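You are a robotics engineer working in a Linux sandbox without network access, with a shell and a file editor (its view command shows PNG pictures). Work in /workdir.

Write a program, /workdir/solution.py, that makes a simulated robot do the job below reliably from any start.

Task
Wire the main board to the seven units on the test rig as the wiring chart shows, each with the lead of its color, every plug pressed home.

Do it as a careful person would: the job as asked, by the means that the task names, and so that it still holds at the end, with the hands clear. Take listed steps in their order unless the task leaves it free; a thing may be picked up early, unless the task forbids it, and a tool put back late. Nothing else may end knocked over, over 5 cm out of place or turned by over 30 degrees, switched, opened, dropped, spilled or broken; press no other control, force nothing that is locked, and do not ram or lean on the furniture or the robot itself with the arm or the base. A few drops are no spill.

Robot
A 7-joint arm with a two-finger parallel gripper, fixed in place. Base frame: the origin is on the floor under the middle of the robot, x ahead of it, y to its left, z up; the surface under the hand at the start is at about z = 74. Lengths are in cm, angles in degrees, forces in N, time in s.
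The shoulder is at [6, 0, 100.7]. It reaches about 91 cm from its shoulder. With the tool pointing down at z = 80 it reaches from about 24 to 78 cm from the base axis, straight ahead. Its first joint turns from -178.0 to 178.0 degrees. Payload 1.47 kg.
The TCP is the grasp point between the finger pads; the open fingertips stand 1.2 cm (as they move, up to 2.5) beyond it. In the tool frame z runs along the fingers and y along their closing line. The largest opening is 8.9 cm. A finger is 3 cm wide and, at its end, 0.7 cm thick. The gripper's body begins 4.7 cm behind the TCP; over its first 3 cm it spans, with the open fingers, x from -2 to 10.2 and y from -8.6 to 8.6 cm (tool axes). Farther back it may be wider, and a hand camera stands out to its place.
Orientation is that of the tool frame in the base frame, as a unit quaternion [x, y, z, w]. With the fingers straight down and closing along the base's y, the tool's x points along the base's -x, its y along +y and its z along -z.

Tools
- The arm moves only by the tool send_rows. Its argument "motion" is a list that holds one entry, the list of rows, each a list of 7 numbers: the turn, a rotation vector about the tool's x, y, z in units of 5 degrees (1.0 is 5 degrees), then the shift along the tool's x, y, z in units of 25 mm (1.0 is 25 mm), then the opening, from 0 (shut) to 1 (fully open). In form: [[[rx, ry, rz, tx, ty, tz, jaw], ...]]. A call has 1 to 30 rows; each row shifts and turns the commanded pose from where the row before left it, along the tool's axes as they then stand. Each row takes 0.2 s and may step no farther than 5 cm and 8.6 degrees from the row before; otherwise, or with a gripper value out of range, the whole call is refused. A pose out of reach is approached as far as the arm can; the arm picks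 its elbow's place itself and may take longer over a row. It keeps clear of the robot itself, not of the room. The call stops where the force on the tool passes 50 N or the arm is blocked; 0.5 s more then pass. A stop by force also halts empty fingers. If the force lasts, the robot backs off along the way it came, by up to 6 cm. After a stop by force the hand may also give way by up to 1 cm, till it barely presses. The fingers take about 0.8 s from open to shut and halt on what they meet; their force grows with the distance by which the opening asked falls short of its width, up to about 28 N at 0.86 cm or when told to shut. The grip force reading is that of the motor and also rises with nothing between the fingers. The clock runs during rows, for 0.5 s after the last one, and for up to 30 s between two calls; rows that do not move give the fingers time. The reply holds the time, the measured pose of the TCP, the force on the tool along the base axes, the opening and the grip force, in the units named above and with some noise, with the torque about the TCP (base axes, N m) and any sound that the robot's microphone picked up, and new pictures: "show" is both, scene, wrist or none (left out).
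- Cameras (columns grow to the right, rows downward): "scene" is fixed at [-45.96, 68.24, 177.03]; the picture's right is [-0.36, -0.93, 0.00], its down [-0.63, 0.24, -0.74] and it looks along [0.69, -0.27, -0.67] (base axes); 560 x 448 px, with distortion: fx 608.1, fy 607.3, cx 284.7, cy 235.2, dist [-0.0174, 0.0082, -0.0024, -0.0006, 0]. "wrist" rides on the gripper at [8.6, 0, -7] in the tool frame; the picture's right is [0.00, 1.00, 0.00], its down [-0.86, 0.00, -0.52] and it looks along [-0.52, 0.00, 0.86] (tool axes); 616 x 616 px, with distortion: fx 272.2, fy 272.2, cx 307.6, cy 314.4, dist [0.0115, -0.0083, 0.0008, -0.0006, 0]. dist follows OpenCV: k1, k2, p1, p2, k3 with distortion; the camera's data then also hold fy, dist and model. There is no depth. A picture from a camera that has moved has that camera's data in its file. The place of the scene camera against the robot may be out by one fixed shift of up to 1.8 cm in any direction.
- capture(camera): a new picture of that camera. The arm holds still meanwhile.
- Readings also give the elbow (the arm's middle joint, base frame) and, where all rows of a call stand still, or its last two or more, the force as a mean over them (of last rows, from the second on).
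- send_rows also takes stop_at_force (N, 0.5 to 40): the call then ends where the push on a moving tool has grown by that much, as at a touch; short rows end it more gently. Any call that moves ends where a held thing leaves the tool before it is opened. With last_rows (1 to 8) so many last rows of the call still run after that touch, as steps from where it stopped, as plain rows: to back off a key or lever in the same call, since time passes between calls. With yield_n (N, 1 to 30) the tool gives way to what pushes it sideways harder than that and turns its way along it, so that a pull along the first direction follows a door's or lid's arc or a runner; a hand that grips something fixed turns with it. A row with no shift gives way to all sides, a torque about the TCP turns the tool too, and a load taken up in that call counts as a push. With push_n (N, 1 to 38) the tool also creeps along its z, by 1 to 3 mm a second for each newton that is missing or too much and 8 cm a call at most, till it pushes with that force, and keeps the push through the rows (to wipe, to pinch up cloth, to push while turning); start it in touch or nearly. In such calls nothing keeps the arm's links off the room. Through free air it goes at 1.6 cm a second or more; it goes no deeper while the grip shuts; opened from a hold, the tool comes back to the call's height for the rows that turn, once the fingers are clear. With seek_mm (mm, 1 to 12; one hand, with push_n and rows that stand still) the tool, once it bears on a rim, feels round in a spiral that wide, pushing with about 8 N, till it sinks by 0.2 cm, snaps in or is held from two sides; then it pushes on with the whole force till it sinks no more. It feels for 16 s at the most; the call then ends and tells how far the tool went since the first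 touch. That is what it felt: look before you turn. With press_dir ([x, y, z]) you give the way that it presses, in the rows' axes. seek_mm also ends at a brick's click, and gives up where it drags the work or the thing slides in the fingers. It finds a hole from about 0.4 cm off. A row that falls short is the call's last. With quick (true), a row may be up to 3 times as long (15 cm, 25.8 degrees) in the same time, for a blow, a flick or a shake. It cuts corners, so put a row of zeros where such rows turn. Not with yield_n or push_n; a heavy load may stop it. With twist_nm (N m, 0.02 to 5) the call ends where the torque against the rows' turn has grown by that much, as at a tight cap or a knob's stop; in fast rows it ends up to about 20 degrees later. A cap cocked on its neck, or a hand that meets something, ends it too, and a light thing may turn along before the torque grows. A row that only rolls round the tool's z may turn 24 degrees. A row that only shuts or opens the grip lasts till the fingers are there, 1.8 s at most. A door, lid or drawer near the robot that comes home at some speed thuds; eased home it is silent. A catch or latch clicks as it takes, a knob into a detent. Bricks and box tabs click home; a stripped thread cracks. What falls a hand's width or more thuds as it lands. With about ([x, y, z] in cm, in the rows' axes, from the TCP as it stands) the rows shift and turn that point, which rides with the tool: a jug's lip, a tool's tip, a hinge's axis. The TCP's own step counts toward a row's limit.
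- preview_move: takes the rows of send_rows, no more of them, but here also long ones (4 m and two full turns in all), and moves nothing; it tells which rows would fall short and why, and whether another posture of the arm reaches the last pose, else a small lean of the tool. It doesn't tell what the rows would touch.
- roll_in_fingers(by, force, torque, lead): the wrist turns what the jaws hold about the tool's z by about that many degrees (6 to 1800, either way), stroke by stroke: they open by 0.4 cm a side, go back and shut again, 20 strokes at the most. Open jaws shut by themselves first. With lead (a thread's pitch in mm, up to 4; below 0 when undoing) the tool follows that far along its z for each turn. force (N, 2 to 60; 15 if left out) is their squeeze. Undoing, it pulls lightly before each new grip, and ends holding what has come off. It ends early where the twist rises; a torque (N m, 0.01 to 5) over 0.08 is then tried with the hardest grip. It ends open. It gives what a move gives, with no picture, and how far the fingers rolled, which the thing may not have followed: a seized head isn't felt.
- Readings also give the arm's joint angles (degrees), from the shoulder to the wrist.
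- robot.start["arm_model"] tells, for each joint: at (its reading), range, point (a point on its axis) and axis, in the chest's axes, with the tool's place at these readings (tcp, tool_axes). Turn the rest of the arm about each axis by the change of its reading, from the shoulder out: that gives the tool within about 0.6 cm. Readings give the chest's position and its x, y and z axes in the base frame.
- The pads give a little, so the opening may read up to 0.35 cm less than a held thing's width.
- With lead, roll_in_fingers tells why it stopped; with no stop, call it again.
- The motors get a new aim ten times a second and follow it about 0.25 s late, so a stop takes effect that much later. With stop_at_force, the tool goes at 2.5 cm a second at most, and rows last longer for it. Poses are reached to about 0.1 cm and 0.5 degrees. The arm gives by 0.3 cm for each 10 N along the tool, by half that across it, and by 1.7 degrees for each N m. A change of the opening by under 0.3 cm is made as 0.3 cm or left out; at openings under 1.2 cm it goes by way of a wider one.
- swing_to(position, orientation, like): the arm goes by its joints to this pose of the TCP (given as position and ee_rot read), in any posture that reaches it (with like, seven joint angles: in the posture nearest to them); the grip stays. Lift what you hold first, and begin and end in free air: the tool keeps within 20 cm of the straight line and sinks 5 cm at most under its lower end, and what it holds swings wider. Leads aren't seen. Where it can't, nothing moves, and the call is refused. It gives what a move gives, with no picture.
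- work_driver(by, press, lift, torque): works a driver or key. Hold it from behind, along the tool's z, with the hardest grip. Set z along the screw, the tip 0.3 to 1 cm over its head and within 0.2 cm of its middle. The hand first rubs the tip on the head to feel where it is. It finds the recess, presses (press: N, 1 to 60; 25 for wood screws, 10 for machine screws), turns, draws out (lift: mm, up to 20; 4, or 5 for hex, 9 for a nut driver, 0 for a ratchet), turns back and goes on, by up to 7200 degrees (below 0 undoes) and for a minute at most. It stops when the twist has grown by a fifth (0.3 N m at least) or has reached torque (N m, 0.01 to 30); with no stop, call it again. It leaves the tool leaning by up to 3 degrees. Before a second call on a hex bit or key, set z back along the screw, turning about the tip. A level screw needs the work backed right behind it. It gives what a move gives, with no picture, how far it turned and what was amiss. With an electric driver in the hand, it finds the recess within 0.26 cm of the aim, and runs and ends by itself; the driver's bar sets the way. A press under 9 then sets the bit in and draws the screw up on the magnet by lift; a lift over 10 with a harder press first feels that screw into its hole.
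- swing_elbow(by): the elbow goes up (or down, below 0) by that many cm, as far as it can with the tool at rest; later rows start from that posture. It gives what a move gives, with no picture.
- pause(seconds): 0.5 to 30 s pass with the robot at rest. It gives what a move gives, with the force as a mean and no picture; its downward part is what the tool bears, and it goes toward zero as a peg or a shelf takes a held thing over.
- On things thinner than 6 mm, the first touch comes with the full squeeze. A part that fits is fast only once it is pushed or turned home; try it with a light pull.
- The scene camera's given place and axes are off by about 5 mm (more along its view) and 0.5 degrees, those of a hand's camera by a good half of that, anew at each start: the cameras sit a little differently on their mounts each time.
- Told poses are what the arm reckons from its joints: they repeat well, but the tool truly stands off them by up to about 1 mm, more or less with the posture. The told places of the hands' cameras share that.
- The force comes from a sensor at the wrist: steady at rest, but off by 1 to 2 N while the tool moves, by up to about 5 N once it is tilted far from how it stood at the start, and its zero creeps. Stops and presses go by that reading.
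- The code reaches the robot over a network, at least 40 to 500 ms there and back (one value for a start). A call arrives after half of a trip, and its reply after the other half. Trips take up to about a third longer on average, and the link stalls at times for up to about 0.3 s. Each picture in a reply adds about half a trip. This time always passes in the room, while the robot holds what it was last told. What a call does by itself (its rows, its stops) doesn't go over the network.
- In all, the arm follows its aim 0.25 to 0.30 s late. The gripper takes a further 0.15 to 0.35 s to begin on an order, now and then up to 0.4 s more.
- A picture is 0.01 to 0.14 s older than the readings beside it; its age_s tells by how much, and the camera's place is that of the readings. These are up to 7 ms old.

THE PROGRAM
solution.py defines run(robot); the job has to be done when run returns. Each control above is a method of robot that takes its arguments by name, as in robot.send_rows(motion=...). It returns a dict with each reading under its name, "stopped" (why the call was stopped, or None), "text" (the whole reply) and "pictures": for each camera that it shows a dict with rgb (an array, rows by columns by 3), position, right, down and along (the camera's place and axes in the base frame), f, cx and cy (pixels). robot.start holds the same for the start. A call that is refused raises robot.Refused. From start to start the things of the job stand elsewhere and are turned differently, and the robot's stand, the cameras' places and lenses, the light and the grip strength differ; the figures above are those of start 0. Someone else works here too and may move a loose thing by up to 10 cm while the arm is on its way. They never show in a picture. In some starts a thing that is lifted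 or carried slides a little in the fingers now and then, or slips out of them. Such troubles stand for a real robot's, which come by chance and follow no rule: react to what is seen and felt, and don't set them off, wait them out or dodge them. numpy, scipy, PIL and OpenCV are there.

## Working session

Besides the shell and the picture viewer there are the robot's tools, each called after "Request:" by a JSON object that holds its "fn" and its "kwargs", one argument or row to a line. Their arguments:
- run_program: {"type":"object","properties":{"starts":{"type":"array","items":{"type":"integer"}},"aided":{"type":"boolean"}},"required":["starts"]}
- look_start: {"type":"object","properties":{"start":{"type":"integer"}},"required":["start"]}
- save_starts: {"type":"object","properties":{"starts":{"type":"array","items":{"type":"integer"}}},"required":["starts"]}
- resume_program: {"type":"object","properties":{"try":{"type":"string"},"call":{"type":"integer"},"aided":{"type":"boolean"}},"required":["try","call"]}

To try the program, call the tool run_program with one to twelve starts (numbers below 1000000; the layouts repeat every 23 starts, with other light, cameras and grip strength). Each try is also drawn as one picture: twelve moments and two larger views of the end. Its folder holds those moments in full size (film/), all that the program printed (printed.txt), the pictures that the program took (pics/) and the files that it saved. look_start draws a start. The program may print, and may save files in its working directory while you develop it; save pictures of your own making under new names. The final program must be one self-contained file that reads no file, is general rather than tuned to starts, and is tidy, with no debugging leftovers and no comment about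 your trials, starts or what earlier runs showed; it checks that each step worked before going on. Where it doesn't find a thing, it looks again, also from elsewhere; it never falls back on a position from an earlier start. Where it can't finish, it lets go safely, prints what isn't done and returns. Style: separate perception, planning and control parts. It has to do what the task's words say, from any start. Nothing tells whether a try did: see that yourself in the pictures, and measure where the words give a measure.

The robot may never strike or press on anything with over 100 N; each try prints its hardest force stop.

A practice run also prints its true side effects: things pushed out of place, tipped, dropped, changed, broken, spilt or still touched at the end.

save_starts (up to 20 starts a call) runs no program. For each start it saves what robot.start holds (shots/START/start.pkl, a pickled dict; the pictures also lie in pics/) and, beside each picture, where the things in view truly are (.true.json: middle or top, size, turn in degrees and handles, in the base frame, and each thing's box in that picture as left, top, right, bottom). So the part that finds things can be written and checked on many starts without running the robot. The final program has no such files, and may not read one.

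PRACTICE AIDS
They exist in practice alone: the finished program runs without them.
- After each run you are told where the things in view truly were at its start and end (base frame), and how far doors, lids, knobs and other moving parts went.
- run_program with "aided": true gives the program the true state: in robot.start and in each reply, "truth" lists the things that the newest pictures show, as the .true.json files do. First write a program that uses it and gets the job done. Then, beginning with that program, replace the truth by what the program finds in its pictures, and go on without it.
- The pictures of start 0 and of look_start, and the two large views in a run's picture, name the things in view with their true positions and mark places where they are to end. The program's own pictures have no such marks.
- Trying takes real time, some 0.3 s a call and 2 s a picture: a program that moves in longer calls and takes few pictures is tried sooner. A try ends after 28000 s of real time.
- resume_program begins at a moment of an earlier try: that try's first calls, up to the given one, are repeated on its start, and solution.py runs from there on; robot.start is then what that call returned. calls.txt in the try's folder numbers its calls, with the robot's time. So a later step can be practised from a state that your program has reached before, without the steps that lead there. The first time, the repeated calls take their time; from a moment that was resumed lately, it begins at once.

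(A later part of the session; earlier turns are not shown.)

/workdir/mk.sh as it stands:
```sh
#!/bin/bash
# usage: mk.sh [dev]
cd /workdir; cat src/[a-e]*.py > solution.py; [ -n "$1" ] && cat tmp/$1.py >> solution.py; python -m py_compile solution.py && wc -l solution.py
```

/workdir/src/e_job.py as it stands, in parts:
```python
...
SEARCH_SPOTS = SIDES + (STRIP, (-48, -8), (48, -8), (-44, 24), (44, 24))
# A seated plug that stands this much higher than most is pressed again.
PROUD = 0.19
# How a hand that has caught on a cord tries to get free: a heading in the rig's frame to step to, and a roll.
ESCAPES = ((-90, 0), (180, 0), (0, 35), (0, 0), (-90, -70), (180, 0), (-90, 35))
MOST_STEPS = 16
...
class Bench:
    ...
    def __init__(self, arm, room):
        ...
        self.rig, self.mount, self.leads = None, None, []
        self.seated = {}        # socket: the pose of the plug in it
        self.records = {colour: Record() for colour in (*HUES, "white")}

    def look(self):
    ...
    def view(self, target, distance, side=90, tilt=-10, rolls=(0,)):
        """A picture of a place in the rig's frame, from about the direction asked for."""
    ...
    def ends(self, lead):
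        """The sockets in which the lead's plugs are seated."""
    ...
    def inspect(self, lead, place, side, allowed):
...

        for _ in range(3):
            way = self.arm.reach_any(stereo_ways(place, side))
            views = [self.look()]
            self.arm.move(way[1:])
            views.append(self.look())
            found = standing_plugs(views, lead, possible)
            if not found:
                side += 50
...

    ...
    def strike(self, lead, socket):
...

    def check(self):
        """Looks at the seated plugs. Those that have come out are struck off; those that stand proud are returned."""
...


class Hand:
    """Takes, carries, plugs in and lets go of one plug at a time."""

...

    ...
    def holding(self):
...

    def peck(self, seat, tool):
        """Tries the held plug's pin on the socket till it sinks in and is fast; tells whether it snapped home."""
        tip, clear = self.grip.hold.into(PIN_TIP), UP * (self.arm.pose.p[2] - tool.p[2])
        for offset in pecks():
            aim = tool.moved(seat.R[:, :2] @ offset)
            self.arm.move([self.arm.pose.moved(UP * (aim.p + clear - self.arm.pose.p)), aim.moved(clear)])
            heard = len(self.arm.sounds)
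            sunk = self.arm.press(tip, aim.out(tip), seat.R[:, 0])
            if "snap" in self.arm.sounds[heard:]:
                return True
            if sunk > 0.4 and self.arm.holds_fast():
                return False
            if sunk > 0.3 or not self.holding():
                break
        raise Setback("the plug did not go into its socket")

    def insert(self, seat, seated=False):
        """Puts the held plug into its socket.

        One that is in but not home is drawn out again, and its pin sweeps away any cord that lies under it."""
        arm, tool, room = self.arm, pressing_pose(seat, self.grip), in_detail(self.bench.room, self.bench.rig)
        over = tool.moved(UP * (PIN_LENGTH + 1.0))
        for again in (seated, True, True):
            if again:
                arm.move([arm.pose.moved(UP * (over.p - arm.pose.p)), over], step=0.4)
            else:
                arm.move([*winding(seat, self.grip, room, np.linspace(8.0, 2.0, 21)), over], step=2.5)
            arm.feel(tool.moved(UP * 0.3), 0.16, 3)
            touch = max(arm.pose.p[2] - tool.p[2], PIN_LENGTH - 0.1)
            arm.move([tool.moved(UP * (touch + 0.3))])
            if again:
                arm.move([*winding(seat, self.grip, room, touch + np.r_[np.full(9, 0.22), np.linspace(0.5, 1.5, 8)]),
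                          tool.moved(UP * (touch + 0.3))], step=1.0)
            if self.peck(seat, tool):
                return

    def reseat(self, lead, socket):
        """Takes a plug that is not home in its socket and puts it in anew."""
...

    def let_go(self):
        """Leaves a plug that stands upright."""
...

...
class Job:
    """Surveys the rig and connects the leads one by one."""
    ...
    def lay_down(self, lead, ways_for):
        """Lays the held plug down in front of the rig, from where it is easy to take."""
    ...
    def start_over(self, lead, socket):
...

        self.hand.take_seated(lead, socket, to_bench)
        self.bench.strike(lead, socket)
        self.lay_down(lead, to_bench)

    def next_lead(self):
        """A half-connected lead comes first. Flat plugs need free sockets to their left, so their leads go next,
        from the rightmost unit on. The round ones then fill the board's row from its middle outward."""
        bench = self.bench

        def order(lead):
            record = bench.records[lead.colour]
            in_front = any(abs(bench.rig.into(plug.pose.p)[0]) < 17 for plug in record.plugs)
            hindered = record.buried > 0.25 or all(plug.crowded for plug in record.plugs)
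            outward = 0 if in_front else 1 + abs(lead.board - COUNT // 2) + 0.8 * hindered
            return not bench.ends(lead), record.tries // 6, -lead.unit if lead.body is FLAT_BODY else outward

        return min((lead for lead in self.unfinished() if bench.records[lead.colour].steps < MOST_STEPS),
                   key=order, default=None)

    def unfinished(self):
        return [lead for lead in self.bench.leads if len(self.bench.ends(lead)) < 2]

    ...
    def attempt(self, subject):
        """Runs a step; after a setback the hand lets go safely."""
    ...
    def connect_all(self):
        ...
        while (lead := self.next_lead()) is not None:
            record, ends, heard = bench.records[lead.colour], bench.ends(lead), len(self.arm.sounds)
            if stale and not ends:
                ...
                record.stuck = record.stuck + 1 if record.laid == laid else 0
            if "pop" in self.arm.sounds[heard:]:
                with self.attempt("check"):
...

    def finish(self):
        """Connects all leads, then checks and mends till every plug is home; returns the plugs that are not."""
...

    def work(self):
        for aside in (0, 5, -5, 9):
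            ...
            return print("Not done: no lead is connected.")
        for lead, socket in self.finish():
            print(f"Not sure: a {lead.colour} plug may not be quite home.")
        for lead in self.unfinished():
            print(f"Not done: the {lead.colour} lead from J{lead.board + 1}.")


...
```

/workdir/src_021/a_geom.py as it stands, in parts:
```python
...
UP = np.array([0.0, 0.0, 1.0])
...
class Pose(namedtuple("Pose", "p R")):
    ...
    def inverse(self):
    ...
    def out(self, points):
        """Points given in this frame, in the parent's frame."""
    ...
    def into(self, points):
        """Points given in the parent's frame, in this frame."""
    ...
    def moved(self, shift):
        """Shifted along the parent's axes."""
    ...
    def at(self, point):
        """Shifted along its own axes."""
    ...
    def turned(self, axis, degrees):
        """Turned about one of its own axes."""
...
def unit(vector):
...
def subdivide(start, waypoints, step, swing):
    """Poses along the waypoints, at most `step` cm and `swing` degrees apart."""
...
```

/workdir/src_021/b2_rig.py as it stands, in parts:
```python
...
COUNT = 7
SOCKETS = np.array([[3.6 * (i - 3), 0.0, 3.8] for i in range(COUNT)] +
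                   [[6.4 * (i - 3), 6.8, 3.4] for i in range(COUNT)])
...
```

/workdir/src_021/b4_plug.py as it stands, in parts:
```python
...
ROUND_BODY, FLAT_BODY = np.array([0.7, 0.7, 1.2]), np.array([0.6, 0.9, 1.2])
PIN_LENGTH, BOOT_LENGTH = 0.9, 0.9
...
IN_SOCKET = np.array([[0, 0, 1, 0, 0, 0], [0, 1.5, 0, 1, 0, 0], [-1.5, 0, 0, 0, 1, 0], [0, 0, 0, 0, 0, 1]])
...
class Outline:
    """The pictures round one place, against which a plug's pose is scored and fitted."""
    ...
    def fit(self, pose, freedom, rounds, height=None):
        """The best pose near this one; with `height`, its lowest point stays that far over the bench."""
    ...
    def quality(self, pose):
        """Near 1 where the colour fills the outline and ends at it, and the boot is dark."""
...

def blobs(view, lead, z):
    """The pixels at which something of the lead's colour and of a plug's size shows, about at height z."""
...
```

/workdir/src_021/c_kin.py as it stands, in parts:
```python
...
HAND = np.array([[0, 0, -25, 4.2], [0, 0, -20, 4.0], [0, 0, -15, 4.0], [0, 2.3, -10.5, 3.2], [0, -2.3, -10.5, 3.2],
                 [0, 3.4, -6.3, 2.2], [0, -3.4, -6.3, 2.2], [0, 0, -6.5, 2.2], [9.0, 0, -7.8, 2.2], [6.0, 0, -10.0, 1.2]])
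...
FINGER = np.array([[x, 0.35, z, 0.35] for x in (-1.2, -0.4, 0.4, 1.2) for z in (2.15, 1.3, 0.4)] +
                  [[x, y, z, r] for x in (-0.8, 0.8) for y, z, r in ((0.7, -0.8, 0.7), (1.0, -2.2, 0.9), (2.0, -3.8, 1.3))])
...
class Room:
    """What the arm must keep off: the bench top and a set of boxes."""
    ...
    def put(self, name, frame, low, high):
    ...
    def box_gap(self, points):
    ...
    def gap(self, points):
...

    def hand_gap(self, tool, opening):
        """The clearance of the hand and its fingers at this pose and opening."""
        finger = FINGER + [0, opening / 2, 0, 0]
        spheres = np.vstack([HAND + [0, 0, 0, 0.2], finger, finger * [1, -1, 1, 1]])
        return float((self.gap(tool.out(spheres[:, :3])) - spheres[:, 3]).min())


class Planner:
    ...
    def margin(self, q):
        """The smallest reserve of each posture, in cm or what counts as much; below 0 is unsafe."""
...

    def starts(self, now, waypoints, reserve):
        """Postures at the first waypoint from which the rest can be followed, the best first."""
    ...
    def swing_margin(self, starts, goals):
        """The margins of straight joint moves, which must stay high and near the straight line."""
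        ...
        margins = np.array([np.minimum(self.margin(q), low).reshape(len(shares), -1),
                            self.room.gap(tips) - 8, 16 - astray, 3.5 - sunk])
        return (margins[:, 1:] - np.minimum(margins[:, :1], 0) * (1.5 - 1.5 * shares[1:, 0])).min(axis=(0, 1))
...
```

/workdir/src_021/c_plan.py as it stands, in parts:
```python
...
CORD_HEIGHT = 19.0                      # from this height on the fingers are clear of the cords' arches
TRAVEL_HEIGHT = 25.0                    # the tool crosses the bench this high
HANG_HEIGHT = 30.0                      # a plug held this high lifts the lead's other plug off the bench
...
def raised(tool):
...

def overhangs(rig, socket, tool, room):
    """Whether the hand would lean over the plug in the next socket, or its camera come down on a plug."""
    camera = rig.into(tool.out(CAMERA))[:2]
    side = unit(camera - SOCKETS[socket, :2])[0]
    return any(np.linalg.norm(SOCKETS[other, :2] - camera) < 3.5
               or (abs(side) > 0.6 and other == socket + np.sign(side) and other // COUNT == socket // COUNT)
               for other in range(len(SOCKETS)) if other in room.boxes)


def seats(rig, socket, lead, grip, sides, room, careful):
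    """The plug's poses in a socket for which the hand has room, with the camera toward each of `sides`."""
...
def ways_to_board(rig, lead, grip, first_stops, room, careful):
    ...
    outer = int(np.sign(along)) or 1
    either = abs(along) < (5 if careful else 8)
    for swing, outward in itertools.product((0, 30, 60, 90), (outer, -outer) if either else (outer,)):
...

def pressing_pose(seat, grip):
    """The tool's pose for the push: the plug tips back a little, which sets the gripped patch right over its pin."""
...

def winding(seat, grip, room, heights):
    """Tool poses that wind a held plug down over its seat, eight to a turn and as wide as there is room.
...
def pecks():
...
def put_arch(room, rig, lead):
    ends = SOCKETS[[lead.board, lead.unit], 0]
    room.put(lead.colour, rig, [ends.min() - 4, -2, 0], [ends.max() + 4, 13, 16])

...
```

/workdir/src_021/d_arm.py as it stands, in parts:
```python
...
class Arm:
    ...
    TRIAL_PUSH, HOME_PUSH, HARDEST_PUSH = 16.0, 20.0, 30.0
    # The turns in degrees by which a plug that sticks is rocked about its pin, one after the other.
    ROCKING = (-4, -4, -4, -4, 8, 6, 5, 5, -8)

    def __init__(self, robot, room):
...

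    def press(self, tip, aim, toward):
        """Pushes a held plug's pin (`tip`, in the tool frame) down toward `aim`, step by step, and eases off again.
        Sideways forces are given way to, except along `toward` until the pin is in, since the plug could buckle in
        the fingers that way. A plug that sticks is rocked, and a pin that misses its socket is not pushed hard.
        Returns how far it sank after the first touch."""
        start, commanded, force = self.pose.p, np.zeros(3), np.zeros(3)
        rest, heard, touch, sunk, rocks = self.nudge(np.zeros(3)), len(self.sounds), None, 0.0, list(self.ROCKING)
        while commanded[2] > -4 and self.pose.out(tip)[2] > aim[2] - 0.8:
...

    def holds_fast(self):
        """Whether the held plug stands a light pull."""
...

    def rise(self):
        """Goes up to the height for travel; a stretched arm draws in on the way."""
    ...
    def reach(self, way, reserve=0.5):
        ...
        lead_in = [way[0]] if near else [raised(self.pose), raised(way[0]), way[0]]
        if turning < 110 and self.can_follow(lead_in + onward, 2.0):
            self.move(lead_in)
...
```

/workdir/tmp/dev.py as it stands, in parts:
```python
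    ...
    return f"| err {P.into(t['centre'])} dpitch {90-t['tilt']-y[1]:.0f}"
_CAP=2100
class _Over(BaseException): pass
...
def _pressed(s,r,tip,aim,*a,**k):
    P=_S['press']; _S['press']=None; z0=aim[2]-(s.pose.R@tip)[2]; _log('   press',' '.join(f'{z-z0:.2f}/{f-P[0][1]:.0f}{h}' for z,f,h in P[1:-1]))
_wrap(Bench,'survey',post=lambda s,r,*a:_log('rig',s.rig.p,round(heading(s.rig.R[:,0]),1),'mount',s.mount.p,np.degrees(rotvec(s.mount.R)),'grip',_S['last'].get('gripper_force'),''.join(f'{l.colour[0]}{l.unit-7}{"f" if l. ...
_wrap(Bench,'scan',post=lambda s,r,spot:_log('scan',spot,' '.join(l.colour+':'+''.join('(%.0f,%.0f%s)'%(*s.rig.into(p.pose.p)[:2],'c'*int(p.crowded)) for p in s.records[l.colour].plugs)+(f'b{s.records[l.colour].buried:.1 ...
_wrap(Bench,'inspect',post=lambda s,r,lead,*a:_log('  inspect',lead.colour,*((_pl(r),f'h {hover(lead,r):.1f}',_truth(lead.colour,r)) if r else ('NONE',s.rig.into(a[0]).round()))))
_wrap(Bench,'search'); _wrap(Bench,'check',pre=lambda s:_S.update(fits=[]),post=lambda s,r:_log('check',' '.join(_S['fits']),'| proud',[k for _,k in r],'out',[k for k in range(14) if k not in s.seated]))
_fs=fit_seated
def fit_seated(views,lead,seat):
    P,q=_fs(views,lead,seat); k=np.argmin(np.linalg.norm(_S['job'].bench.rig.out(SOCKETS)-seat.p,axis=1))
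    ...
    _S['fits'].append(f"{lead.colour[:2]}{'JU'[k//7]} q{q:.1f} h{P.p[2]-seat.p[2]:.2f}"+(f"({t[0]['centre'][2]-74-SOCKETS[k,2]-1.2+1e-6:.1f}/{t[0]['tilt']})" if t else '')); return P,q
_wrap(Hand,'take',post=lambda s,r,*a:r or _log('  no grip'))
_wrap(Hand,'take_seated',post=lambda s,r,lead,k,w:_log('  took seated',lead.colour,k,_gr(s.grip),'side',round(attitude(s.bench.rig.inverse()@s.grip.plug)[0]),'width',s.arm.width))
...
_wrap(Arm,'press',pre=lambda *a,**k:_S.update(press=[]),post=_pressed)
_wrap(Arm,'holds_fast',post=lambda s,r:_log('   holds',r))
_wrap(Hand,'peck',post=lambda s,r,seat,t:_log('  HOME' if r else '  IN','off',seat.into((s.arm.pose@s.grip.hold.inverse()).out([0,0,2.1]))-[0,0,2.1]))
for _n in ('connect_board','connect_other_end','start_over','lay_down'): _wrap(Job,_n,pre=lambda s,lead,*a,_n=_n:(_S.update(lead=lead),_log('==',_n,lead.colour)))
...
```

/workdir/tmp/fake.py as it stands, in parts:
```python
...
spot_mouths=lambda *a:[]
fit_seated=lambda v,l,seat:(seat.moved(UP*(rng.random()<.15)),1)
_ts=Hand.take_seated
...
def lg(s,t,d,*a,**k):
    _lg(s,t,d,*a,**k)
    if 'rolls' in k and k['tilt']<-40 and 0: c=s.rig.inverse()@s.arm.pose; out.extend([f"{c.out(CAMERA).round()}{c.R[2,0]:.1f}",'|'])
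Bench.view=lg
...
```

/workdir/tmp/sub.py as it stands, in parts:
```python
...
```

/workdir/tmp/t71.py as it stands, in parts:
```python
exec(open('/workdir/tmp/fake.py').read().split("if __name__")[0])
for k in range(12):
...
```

```bash
cd /workdir; cat > tmp/ed1.py <<'EOF'
exec(open('/workdir/tmp/sub.py').read())
# --- room / planner
sub(K,'''    def hand_gap(self, tool, opening):
        """The clearance of the hand and its fingers at this pose and opening."""
        finger = FINGER + [0, opening / 2, 0, 0]
        spheres = np.vstack([HAND + [0, 0, 0, 0.2], finger, finger * [1, -1, 1, 1]])
        return float((self.gap(tool.out(spheres[:, :3])) - spheres[:, 3]).min())
''','''    def hand_gap(self, tool, opening=None):
        """The clearance of the hand at this pose; with an opening, that of its fingers too."""
        spheres = HAND + [0, 0, 0, 0.2]
        if opening is not None:
            finger = FINGER + [0, opening / 2, 0, 0]
            spheres = np.vstack([spheres, finger, finger * [1, -1, 1, 1]])
        return float((self.gap(tool.out(spheres[:, :3])) - spheres[:, 3]).min())

    def plugs(self):
        """The room with only the seated plugs in it, which go by their sockets' numbers."""
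        return Room({name: box for name, box in self.boxes.items() if name in range(len(SOCKETS))})
''')
sub(K,'''    def starts(self, now, waypoints, reserve):''','''    def spares_cords(self, start, waypoints):
        """Whether the hand keeps off the cords' arches on its way, as far as the way's ends allow."""
        gaps = [self.arches.hand_gap(pose, 3.0) for pose in [start] + subdivide(start, waypoints, 4.0, 15.0)]
        return min(gaps) > min(1.0, gaps[0], gaps[-1]) - 0.5

    def starts(self, now, waypoints, reserve):''')
sub(K,'''                            self.room.gap(tips) - 8, 16 - astray, 3.5 - sunk])''','''                            self.room.gap(tips) - 8, self.arches.gap(tips) - 4, 16 - astray, 3.5 - sunk])''')
sub(C,"TRAVEL_HEIGHT = 25.0 ","TRAVEL_HEIGHT = 27.0 ")
sub(C,"room.put(lead.colour, rig, [ends.min() - 4, -2, 0], [ends.max() + 4, 13, 16])","room.put(lead.colour, rig, [ends.min() - 5, -4, 0], [ends.max() + 5, 14, CORD_HEIGHT])")
cut(C,"def overhangs(","def seats(",'''def overhangs(rig, socket, tool, room):
    """Whether the hand would lean over the plug in the next socket, or come down close upon a plug."""
    side = unit(rig.into(tool.out(CAMERA))[:2] - SOCKETS[socket, :2])[0]
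    beside = socket + int(np.sign(side))
    return (abs(side) > 0.6 and beside in room.boxes and beside // COUNT == socket // COUNT) or room.plugs().hand_gap(tool) < 0.6


''')
cut(C,"def pressing_pose(","def winding(",'''def pressing_pose(seat, grip, rock=0.0):
    """The tool's pose for the push: the plug tips back a little, which sets the gripped patch right over its pin."""
    return seat.at(PIN_TIP).turned([0, 1, 0], 3 + rock).at(-PIN_TIP) @ grip.hold


def rocking(seat, grip, room):
    """The turns by which a plug that sticks is rocked about its pin, without the hand coming down on other plugs."""
    angles = [angle for angle in (-4, -8, -12, -16, -8, -2, 3, 8, 0)
              if angle >= 0 or room.plugs().hand_gap(pressing_pose(seat, grip, angle)) > -0.3]
    return [step for step in np.diff(angles, prepend=0) if step]


''')
# --- arm
sub(D,'''    # The turns in degrees by which a plug that sticks is rocked about its pin, one after the other.
    ROCKING = (-4, -4, -4, -4, 8, 6, 5, 5, -8)
''','')
sub(D,"def press(self, tip, aim, toward):","def press(self, tip, aim, toward, rocks):")
sub(D,"the fingers that way. A plug that sticks is rocked, and a pin that misses its socket is not pushed hard.\n        Returns","the fingers that way. A plug that sticks is turned by the `rocks`, and a pin that misses its socket is not\n        pushed hard. Returns")
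sub(D,"None, 0.0, list(self.ROCKING)","None, 0.0, list(rocks)")
cut(D,"    def holds_fast(self):","    def rise(self):")
sub(D,"if turning < 110 and self.can_follow(lead_in + onward, 2.0):","if turning < 110 and self.planner.spares_cords(self.pose, lead_in) and self.can_follow(lead_in + onward, 2.0):")
# --- job
sub(E,'''# A seated plug that stands this much higher than most is pressed again.
PROUD = 0.19
''','')
sub(E,'''        self.seated = {}        # socket: the pose of the plug in it
''','''        self.seated = {}        # socket: the pose of the plug in it
        self.pops = 0           # how many of the pops that were heard are accounted for
''')
cut(E,"    def check(self):","class Hand:",'''    def unexplained_pops(self):
        return self.arm.sounds.count("pop") - self.pops

    def check(self):
        """Looks at the seated plugs and strikes off those that have come out, at least as many as were heard to."""
        views = []
        for along, distance, tilt in ((-12, 26, -12), (0, 26, -12), (12, 26, -12), (8, 27, -42), (-8, 27, -42)):
            with contextlib.suppress(Setback):
                views.append(self.view([along, 3.5, 4], distance, tilt=tilt, rolls=(0, 90, -90)))
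        if len(views) < 2:
            raise Setback("the plugs could not be checked")
        mouths = [(index, slot) for view in views for index, _, slot in spot_mouths(view, self.rig, 0.2)]
        scores = sorted(((presence(views, lead, socket, self.seated[socket], mouths), socket, lead)
                         for lead in self.leads for socket in self.ends(lead)), key=lambda item: item[0])
        for rank, (score, socket, lead) in enumerate(scores):
            if score < -0.2 or rank < self.unexplained_pops():
                self.strike(lead, socket)
        self.pops += self.unexplained_pops()


''')
cut(E,"    def peck(self, seat, tool):","    def let_go(self):",'''    def peck(self, seat, tool):
        """Tries the held plug's pin on the socket till it sinks in; tells whether it snapped home."""
        tip, clear = self.grip.hold.into(PIN_TIP), UP * (self.arm.pose.p[2] - tool.p[2])
        rocks = rocking(seat, self.grip, self.bench.room)
        for offset in pecks():
            aim = tool.moved(seat.R[:, :2] @ offset)
            self.arm.move([self.arm.pose.moved(UP * (aim.p + clear - self.arm.pose.p)), aim.moved(clear)])
            heard = len(self.arm.sounds)
            sunk = self.arm.press(tip, aim.out(tip), seat.R[:, 0], rocks)
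            if "snap" in self.arm.sounds[heard:] or (sunk > 0.3 and self.holding()):
                return "snap" in self.arm.sounds[heard:]
            if not self.holding():
                break
        raise Setback("the plug did not go into its socket")

    def insert(self, seat):
        """Puts the held plug into its socket, till it is heard to snap home.

        One that is in but not home is drawn out again, and its pin sweeps away any cord that lies under it."""
        arm, tool, room = self.arm, pressing_pose(seat, self.grip), in_detail(self.bench.room, self.bench.rig)
        over = tool.moved(UP * (PIN_LENGTH + 1.0))
        for again in (False, True, True):
            if again:
                arm.move([arm.pose.moved(UP * (over.p - arm.pose.p)), over], step=0.4)
            else:
                arm.move([*winding(seat, self.grip, room, np.linspace(8.0, 2.0, 21)), over], step=2.5)
            arm.feel(tool.moved(UP * 0.3), 0.16, 3)
            touch = max(arm.pose.p[2] - tool.p[2], PIN_LENGTH - 0.1)
            arm.move([tool.moved(UP * (touch + 0.3))])
            if again:
                arm.move([*winding(seat, self.grip, room, touch + np.r_[np.full(9, 0.22), np.linspace(0.5, 1.5, 8)]),
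                          tool.moved(UP * (touch + 0.3))], step=1.0)
            if self.peck(seat, tool):
                return
        raise Setback("the plug did not go home")

''')
sub(E,'''        self.bench.strike(lead, socket)
        self.lay_down(lead, to_bench)''','''        self.bench.strike(lead, socket)
        self.bench.pops += 1
        self.lay_down(lead, to_bench)''')
cut(E,"    def next_lead(self):","    def unfinished(self):",'''    def next_lead(self):
        """A half-connected lead comes first. The hand needs free sockets on the outer side of a flat plug, so these
        go next, from the middle of the board's row to one end and then to the other. The round ones fill the row up."""
        bench = self.bench

        def order(lead):
            record, offset = bench.records[lead.colour], lead.board - COUNT // 2
            in_front = any(abs(bench.rig.into(plug.pose.p)[0]) < 17 for plug in record.plugs)
            hindered = record.buried > 0.25 or all(plug.crowded for plug in record.plugs)
            flat = lead.body is FLAT_BODY
            return (not bench.ends(lead), record.tries // 6, not flat, flat and offset < 0,
                    abs(offset) if flat else 0 if in_front else 1 + abs(offset) + 0.8 * hindered)

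        return min((lead for lead in self.unfinished() if bench.records[lead.colour].steps < MOST_STEPS),
                   key=order, default=None)

''')
sub(E,"record, ends, heard = bench.records[lead.colour], bench.ends(lead), len(self.arm.sounds)","record, ends = bench.records[lead.colour], bench.ends(lead)")
sub(E,'''            if "pop" in self.arm.sounds[heard:]:''','''            if bench.unexplained_pops() > 0:''')
cut(E,"    def finish(self):","    def work(self):")
cut(E,"        for lead, socket in self.finish():","        for lead in self.unfinished():",'''        for _ in range(3):
            self.connect_all()
            with self.attempt("check"):
                self.bench.check()
                if self.next_lead() is None:
                    break
''')
cut(B4,"def fit_seated(","def blobs(",'''def presence(views, lead, socket, seat, mouths):
    """How clearly a plug shows in its socket; well below 0 where it doesn't, or the socket's bare mouth does.

    A white plug stands out poorly from the board's white sockets."""
    rough, fine = (Outline(views, lead, seat.p, pitch) for pitch in (0.2, 0.1))
    pose = fine.fit(min((rough.fit(seat.turned(UP, roll), IN_SOCKET, 3)
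                         for roll in ((0,) if lead.body is FLAT_BODY else (0, 30, 60))), key=rough.cost), IN_SOCKET, 5)
    return fine.quality(pose) + 0.3 * (lead.colour == "white" and socket < COUNT) - mouths.count((socket, lead.body is FLAT_BODY))


''')
# --- dev + fake
V='/workdir/tmp/dev.py'
cut(V,"_fs=fit_seated","_wrap(Hand,'take',",'''_fs=presence
def presence(views,lead,k,seat,mouths):
    q=_fs(views,lead,k,seat,mouths)
    t=[t for t in _S['truth'] if t['name']==lead.colour+' plug' and np.linalg.norm(t['centre']-seat.p)<1.5]
    _S['fits'].append(f"{lead.colour[:2]}{'JU'[k//7]} {q:.1f}"+(f"({t[0]['centre'][2]-74-SOCKETS[k,2]-1.2+1e-6:.1f})" if t else '')); return q
''')
sub(V,"'| proud',[k for _,k in r],'out'","'| out'")
sub(V,"_wrap(Arm,'holds_fast',post=lambda s,r:_log('   holds',r))\n","")
sub(V,"for z,f,h in P[1:-1]))\n","for z,f,h in P[1:-1]))\n    if not any('snap' in h for _,_,h in P) and (r>0.3 or _S.get('miss',0)<_S['call']-60): _S['miss']=_S['call']; _S['job'].bench.look()\n")
sub(V,"_wrap(Hand,'peck',post=","_wrap(Hand,'peck',pre=lambda s,*a:s.bench.look(),post=")
sub(V,"_CAP=2100","_CAP=2000")
F='/workdir/tmp/fake.py'
sub(F,"fit_seated=lambda v,l,seat:(seat.moved(UP*(rng.random()<.15)),1)","presence=lambda *a:1")
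sub(F,"and k['tilt']<-40 and 0: c=s.rig.inverse()@s.arm.pose; out.extend([f\"{c.out(CAMERA).round()}{c.R[2,0]:.1f}\",'|'])",": c=s.rig.inverse()@s.arm.pose; out.append(f\"{c.out(CAMERA).round().astype(int)}\")")
EOF
python tmp/ed1.py && ./mk.sh dev && (python tmp/fake.py 0 1 2 3 4 5 > tmp/f1.txt 2>&1 & python tmp/fake.py 6 7 8 9 10 11 > tmp/f2.txt 2>&1; wait; cat tmp/f1.txt tmp/f2.txt)
```

```text
1967 solution.py
0 seated 14 sim 1014 real 27 swings 44 q4 167 whiA:68/0 whiB:50/-180 greA:68/0 greB:48/-90 purA:68/-180 purB:58/-90 yelA:62/-120 yelB:56/-90 redA:62/-180 redB:53/-120 bluA:68/-180 bluB:54/-90 oraA:68/0 oraB:68/-60 [-12  -7  28] [ 0 -7 28] [12 -7 28] [  8 -15  24] [ -8 -15  24]
1 seated 14 sim 1010 real 28 swings 48 q4 157 whiA:62/0 whiB:59/-180 greA:68/0 greB:59/-180 purA:68/-180 purB:56/-90 yelA:68/-90 yelB:62/-90 redA:68/-180 redB:52/-60 bluA:68/-180 bluB:50/-60 oraA:68/0 oraB:52/-90 [-12  -7  28] [ 0 -7 28] [12 -7 28] [  8 -15  24] [ -8 -18  20]
2 seated 14 sim 1029 real 30 swings 56 q4 159 whiA:68/0 whiB:53/-90 greA:68/0 greB:62/-180 purA:68/-180 purB:65/0 yelA:56/-120 yelB:58/-90 redA:62/-180 redB:55/-60 bluA:68/-180 bluB:58/-90 oraA:68/0 oraB:50/-90 [-12  -7  28] [ 0 -7 28] [12 -7 28] [  8 -15  24] [ -8 -18  20]
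red lead: the arm finds no pose from which to look
3 seated 14 sim 1035 real 30 swings 52 q4 166 whiA:62/-180 whiB:56/-180 greA:68/0 greB:57/-180 purA:68/-180 purB:54/-90 yelA:68/-60 yelB:53/-90 redA:68/-180 redB:53/-90 bluA:68/-180 bluB:60/-90 oraA:68/0 oraB:61/-90 [-12  -7  28] [ 0 -7 28] [12 -7 28] [  8 -15  24] [ -8 -15  24]
4 seated 14 sim 1048 real 34 swings 46 q4 156 whiA:68/0 whiB:59/-90 greA:68/0 greB:55/-180 purA:68/-180 purB:56/-90 yelR:40/-180 yelA:62/-60 yelB:56/-90 redA:68/-180 redB:58/-90 bluA:68/-180 bluB:53/-90 oraA:68/0 oraB:53/-90 [-12  -7  28] [ 0 -7 28] [12 -7 28] [  8 -15  24] [ -8 -18  20]
5 seated 14 sim 1051 real 29 swings 54 q4 164 whiA:56/0 whiB:56/-90 greA:68/0 greB:61/-180 purA:68/-180 purB:20/-63 purB:65/-180 yelA:68/-90 yelB:55/-90 redA:68/-180 redB:56/-60 bluA:68/-180 bluB:50/-90 oraA:68/0 oraB:54/-90 [-12  -7  28] [ 0 -7 28] [12 -7 28] [  8 -15  24] [ -8 -15  24]
6 seated 14 sim 1050 real 32 swings 56 q4 152 whiA:56/0 whiB:53/-180 greA:68/0 greB:61/-90 purA:68/-180 purB:66/0 yelA:62/-120 yelB:53/-90 redA:68/-180 redB:61/-60 bluA:68/-180 bluB:62/-120 oraA:56/0 oraB:52/-90 [-12  -7  28] [ 0 -7 28] [12 -7 28] [  8 -15  24] [ -8 -18  20]
7 seated 14 sim 1031 real 31 swings 53 q4 167 whiA:62/0 whiB:53/-180 greA:68/0 greB:56/-90 purA:68/-180 purB:67/0 yelA:62/-120 yelB:54/-90 redA:68/-180 redB:47/-60 bluA:68/-180 bluB:59/-60 oraA:68/0 oraB:53/-90 [-12  -7  28] [ 0 -7 28] [12 -7 28] [  8 -15  24] [ -8 -18  20]
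8 seated 14 sim 1099 real 38 swings 61 q4 162 whiA:56/0 whiB:62/-180 greR:20/-180 greA:68/0 greB:53/-180 purA:68/-180 purB:69/-180 yelA:68/-90 yelB:53/-90 redA:68/-180 redB:20/-63 redB:54/-60 bluA:68/-180 bluB:55/-90 oraA:68/0 oraB:53/-90 [-12  -7  28] [ 0 -7 28] [12 -7 28] [  8 -15  24] [ -8 -15  24]
9 seated 14 sim 1014 real 27 swings 48 q4 163 whiA:62/0 whiB:53/-180 greA:68/0 greB:62/-180 purA:68/-180 purB:54/-90 yelA:62/-120 yelB:53/-90 redA:68/-180 redB:47/-60 bluA:68/-180 bluB:50/-60 oraA:68/0 oraB:51/-90 [-12  -7  28] [ 0 -7 28] [12 -7 28] [  8 -15  24] [ -8 -15  24]
10 seated 14 sim 1073 real 32 swings 58 q4 159 whiA:50/0 whiB:53/-180 greA:68/0 greB:53/-90 purA:68/-180 purB:20/-63 purB:47/-90 yelA:62/-120 yelB:60/-90 redA:68/-180 redB:51/-60 bluA:68/-180 bluB:54/-90 oraA:68/0 oraB:55/-90 [-12  -7  28] [ 0 -7 28] [12 -7 28] [  8 -15  24] [ -8 -18  20]
11 seated 14 sim 1042 real 31 swings 53 q4 164 whiA:68/0 whiB:63/-90 greA:68/0 greB:57/-180 purA:68/-180 purB:55/-90 yelA:68/-90 yelB:53/-90 redA:50/-180 redB:20/-117 redB:62/-90 bluA:68/-180 bluB:63/-90 oraA:68/0 oraB:61/-90 [-12  -7  28] [ 0 -7 28] [12 -7 28] [  8 -15  24] [ -8 -15  24]
```

```bash
cd /workdir; cat > tmp/ed1.py <<'EOF'
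exec(open('/workdir/tmp/sub.py').read())
cut(C,"def overhangs(","def seats(",'''def overhangs(rig, socket, tool, room):
    """Whether the hand would lean over the plug in the next socket, or its camera come down close upon a plug."""
    camera = tool.out(CAMERA)
    side = unit(rig.into(camera)[:2] - SOCKETS[socket, :2])[0]
    beside = socket + int(np.sign(side))
    return (abs(side) > 0.6 and beside in room.boxes and beside // COUNT == socket // COUNT) or room.plugs().box_gap(camera) < 2.3


''')
sub(C,"either = abs(along) < (5 if careful else 8)","either = abs(along) < (1 if careful else 8)")
EOF
python tmp/ed1.py; cat > tmp/t82.py <<'EOF'
import sys; sys.argv=['x']; __name__='x'
exec(open('/workdir/tmp/fake.py').read())
import traceback
_ra=Arm.reach_any
def ra(s,ways):
    try: return _ra(s,ways)
    except Setback:
        traceback.print_stack(limit=4); print(s.q, j.bench.rig.into(s.pose.p)); raise
Arm.reach_any=ra
k=3;rng=np.random.default_rng(k); T=layout(k%12,rng); f=Fake(T[0]); f.grip=0; j=Job(f); out=[]; j.work(); print(out)
EOF
python tmp/t82.py
```

```text
white lead: the arm finds no way on with the plug
[  81.5  -28.6 -132.    92.9   10.    48.2  -63.2] [36.  -9.2 26.5]
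red lead: the arm finds no pose from which to look
['whiA:56/0', 'whiB:50/-180', 'greA:68/0', 'greB:57/-180', 'purA:68/-180', 'purB:54/-90', 'yelA:68/-60', 'yelB:53/-90', 'redA:68/-180', 'redB:53/-90', 'bluA:68/-180', 'bluB:60/-90', 'oraA:68/0', 'oraB:61/-90', '[-12  -7  28]', '[ 0 -7 28]', '[12 -7 28]', '[  8 -15  24]', '[ -8 -15  24]']  File "<string>", line 443, in connect_board
  File "<string>", line 155, in loose_plug
  File "<string>", line 39, in inspect
  File "/workdir/tmp/t82.py", line 8, in ra
    traceback.print_stack(limit=4); print(s.q, j.bench.rig.into(s.pose.p)); raise
```

```bash
cd /workdir; cat > tmp/t82.py <<'EOF'
import sys; sys.argv=['x']; __name__='x'
exec(open('/workdir/tmp/fake.py').read())
_ra=Arm.reach_any
def ra(s,ways):
    ways=list(ways)
    try: return _ra(s,ways)
    except Setback:
        print(s.q, j.bench.rig.into(s.pose.p), s.planner.margin(s.q[None]))
        for w in ways[::9]:
            g=min(room.hand_gap(pose, 3.0) for pose in w for room in (s.planner.room, s.planner.arches))
            st=s.planner.starts(s.q,[raised(w[0])]+w+[raised(w[-1])],.5)
            print(j.bench.rig.into(w[0].p),round(g,1),len(st),[round(s.planner.swing_margin(s.q[None],x[None])[0],1) for x in st[:3]],len(s.planner.starts(s.q,w,.5)))
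        raise SystemExit
Arm.reach_any=ra
k=3;rng=np.random.default_rng(k); T=layout(k%12,rng); f=Fake(T[0]); f.grip=0; j=Job(f); out=[]; print([j for j in [T[1].into(p.p) for p in T[3]['red']]]); j.work(); print(out)
EOF
python tmp/t82.py
```

```text
[array([ 42.2, -10.4,   0.7]), array([30.8, 15.2,  0.7])]
white lead: the arm finds no way on with the plug
[  81.5  -28.6 -132.    92.9   10.    48.2  -63.2] [36.  -9.2 26.5] [13.7]
[30.   6.6 10. ] -0.7 0 [] 0
[35.7  8.1 10. ] 4.3 0 [] 0
[24.7  9.1 10. ] -7.8 14 [np.float64(1.9), np.float64(-8.6), np.float64(-9.8)] 17
[39.4 14.4 10. ] 6.0 0 [] 0
[22.2 16.  10. ] -5.3 0 [] 12
[31.6 23.8 10. ] 0.3 0 [] 0
[28.1  4.4 16.3] -1.4 0 [] 0
[35.7  5.2 16.3] 7.9 0 [] 0
[21.8  8.6 16.3] -4.3 16 [np.float64(-7.5), np.float64(-6.1), np.float64(1.9)] 15
[41.6 12.5 16.3] 3.1 0 [] 0
[20.  17.9 16.3] -2.2 0 [] 0
[33.5 26.  16.3] -2.0 0 [] 0
[26.2  2.1 22.7] 1.0 0 [] 0
[35.7  2.2 22.7] 8.8 0 [] 0
[18.9  8.1 22.7] 0.3 15 [np.float64(-3.7), np.float64(-5.3), np.float64(1.2)] 15
[43.9 10.6 22.7] 0.2 0 [] 0
[17.7 19.8 22.7] 0.4 0 [] 0
[35.4 28.3 22.7] -4.2 0 [] 0
```

```bash
cd /workdir; ./mk.sh dev; cp -r src src_022
```

```text
1968 solution.py
```

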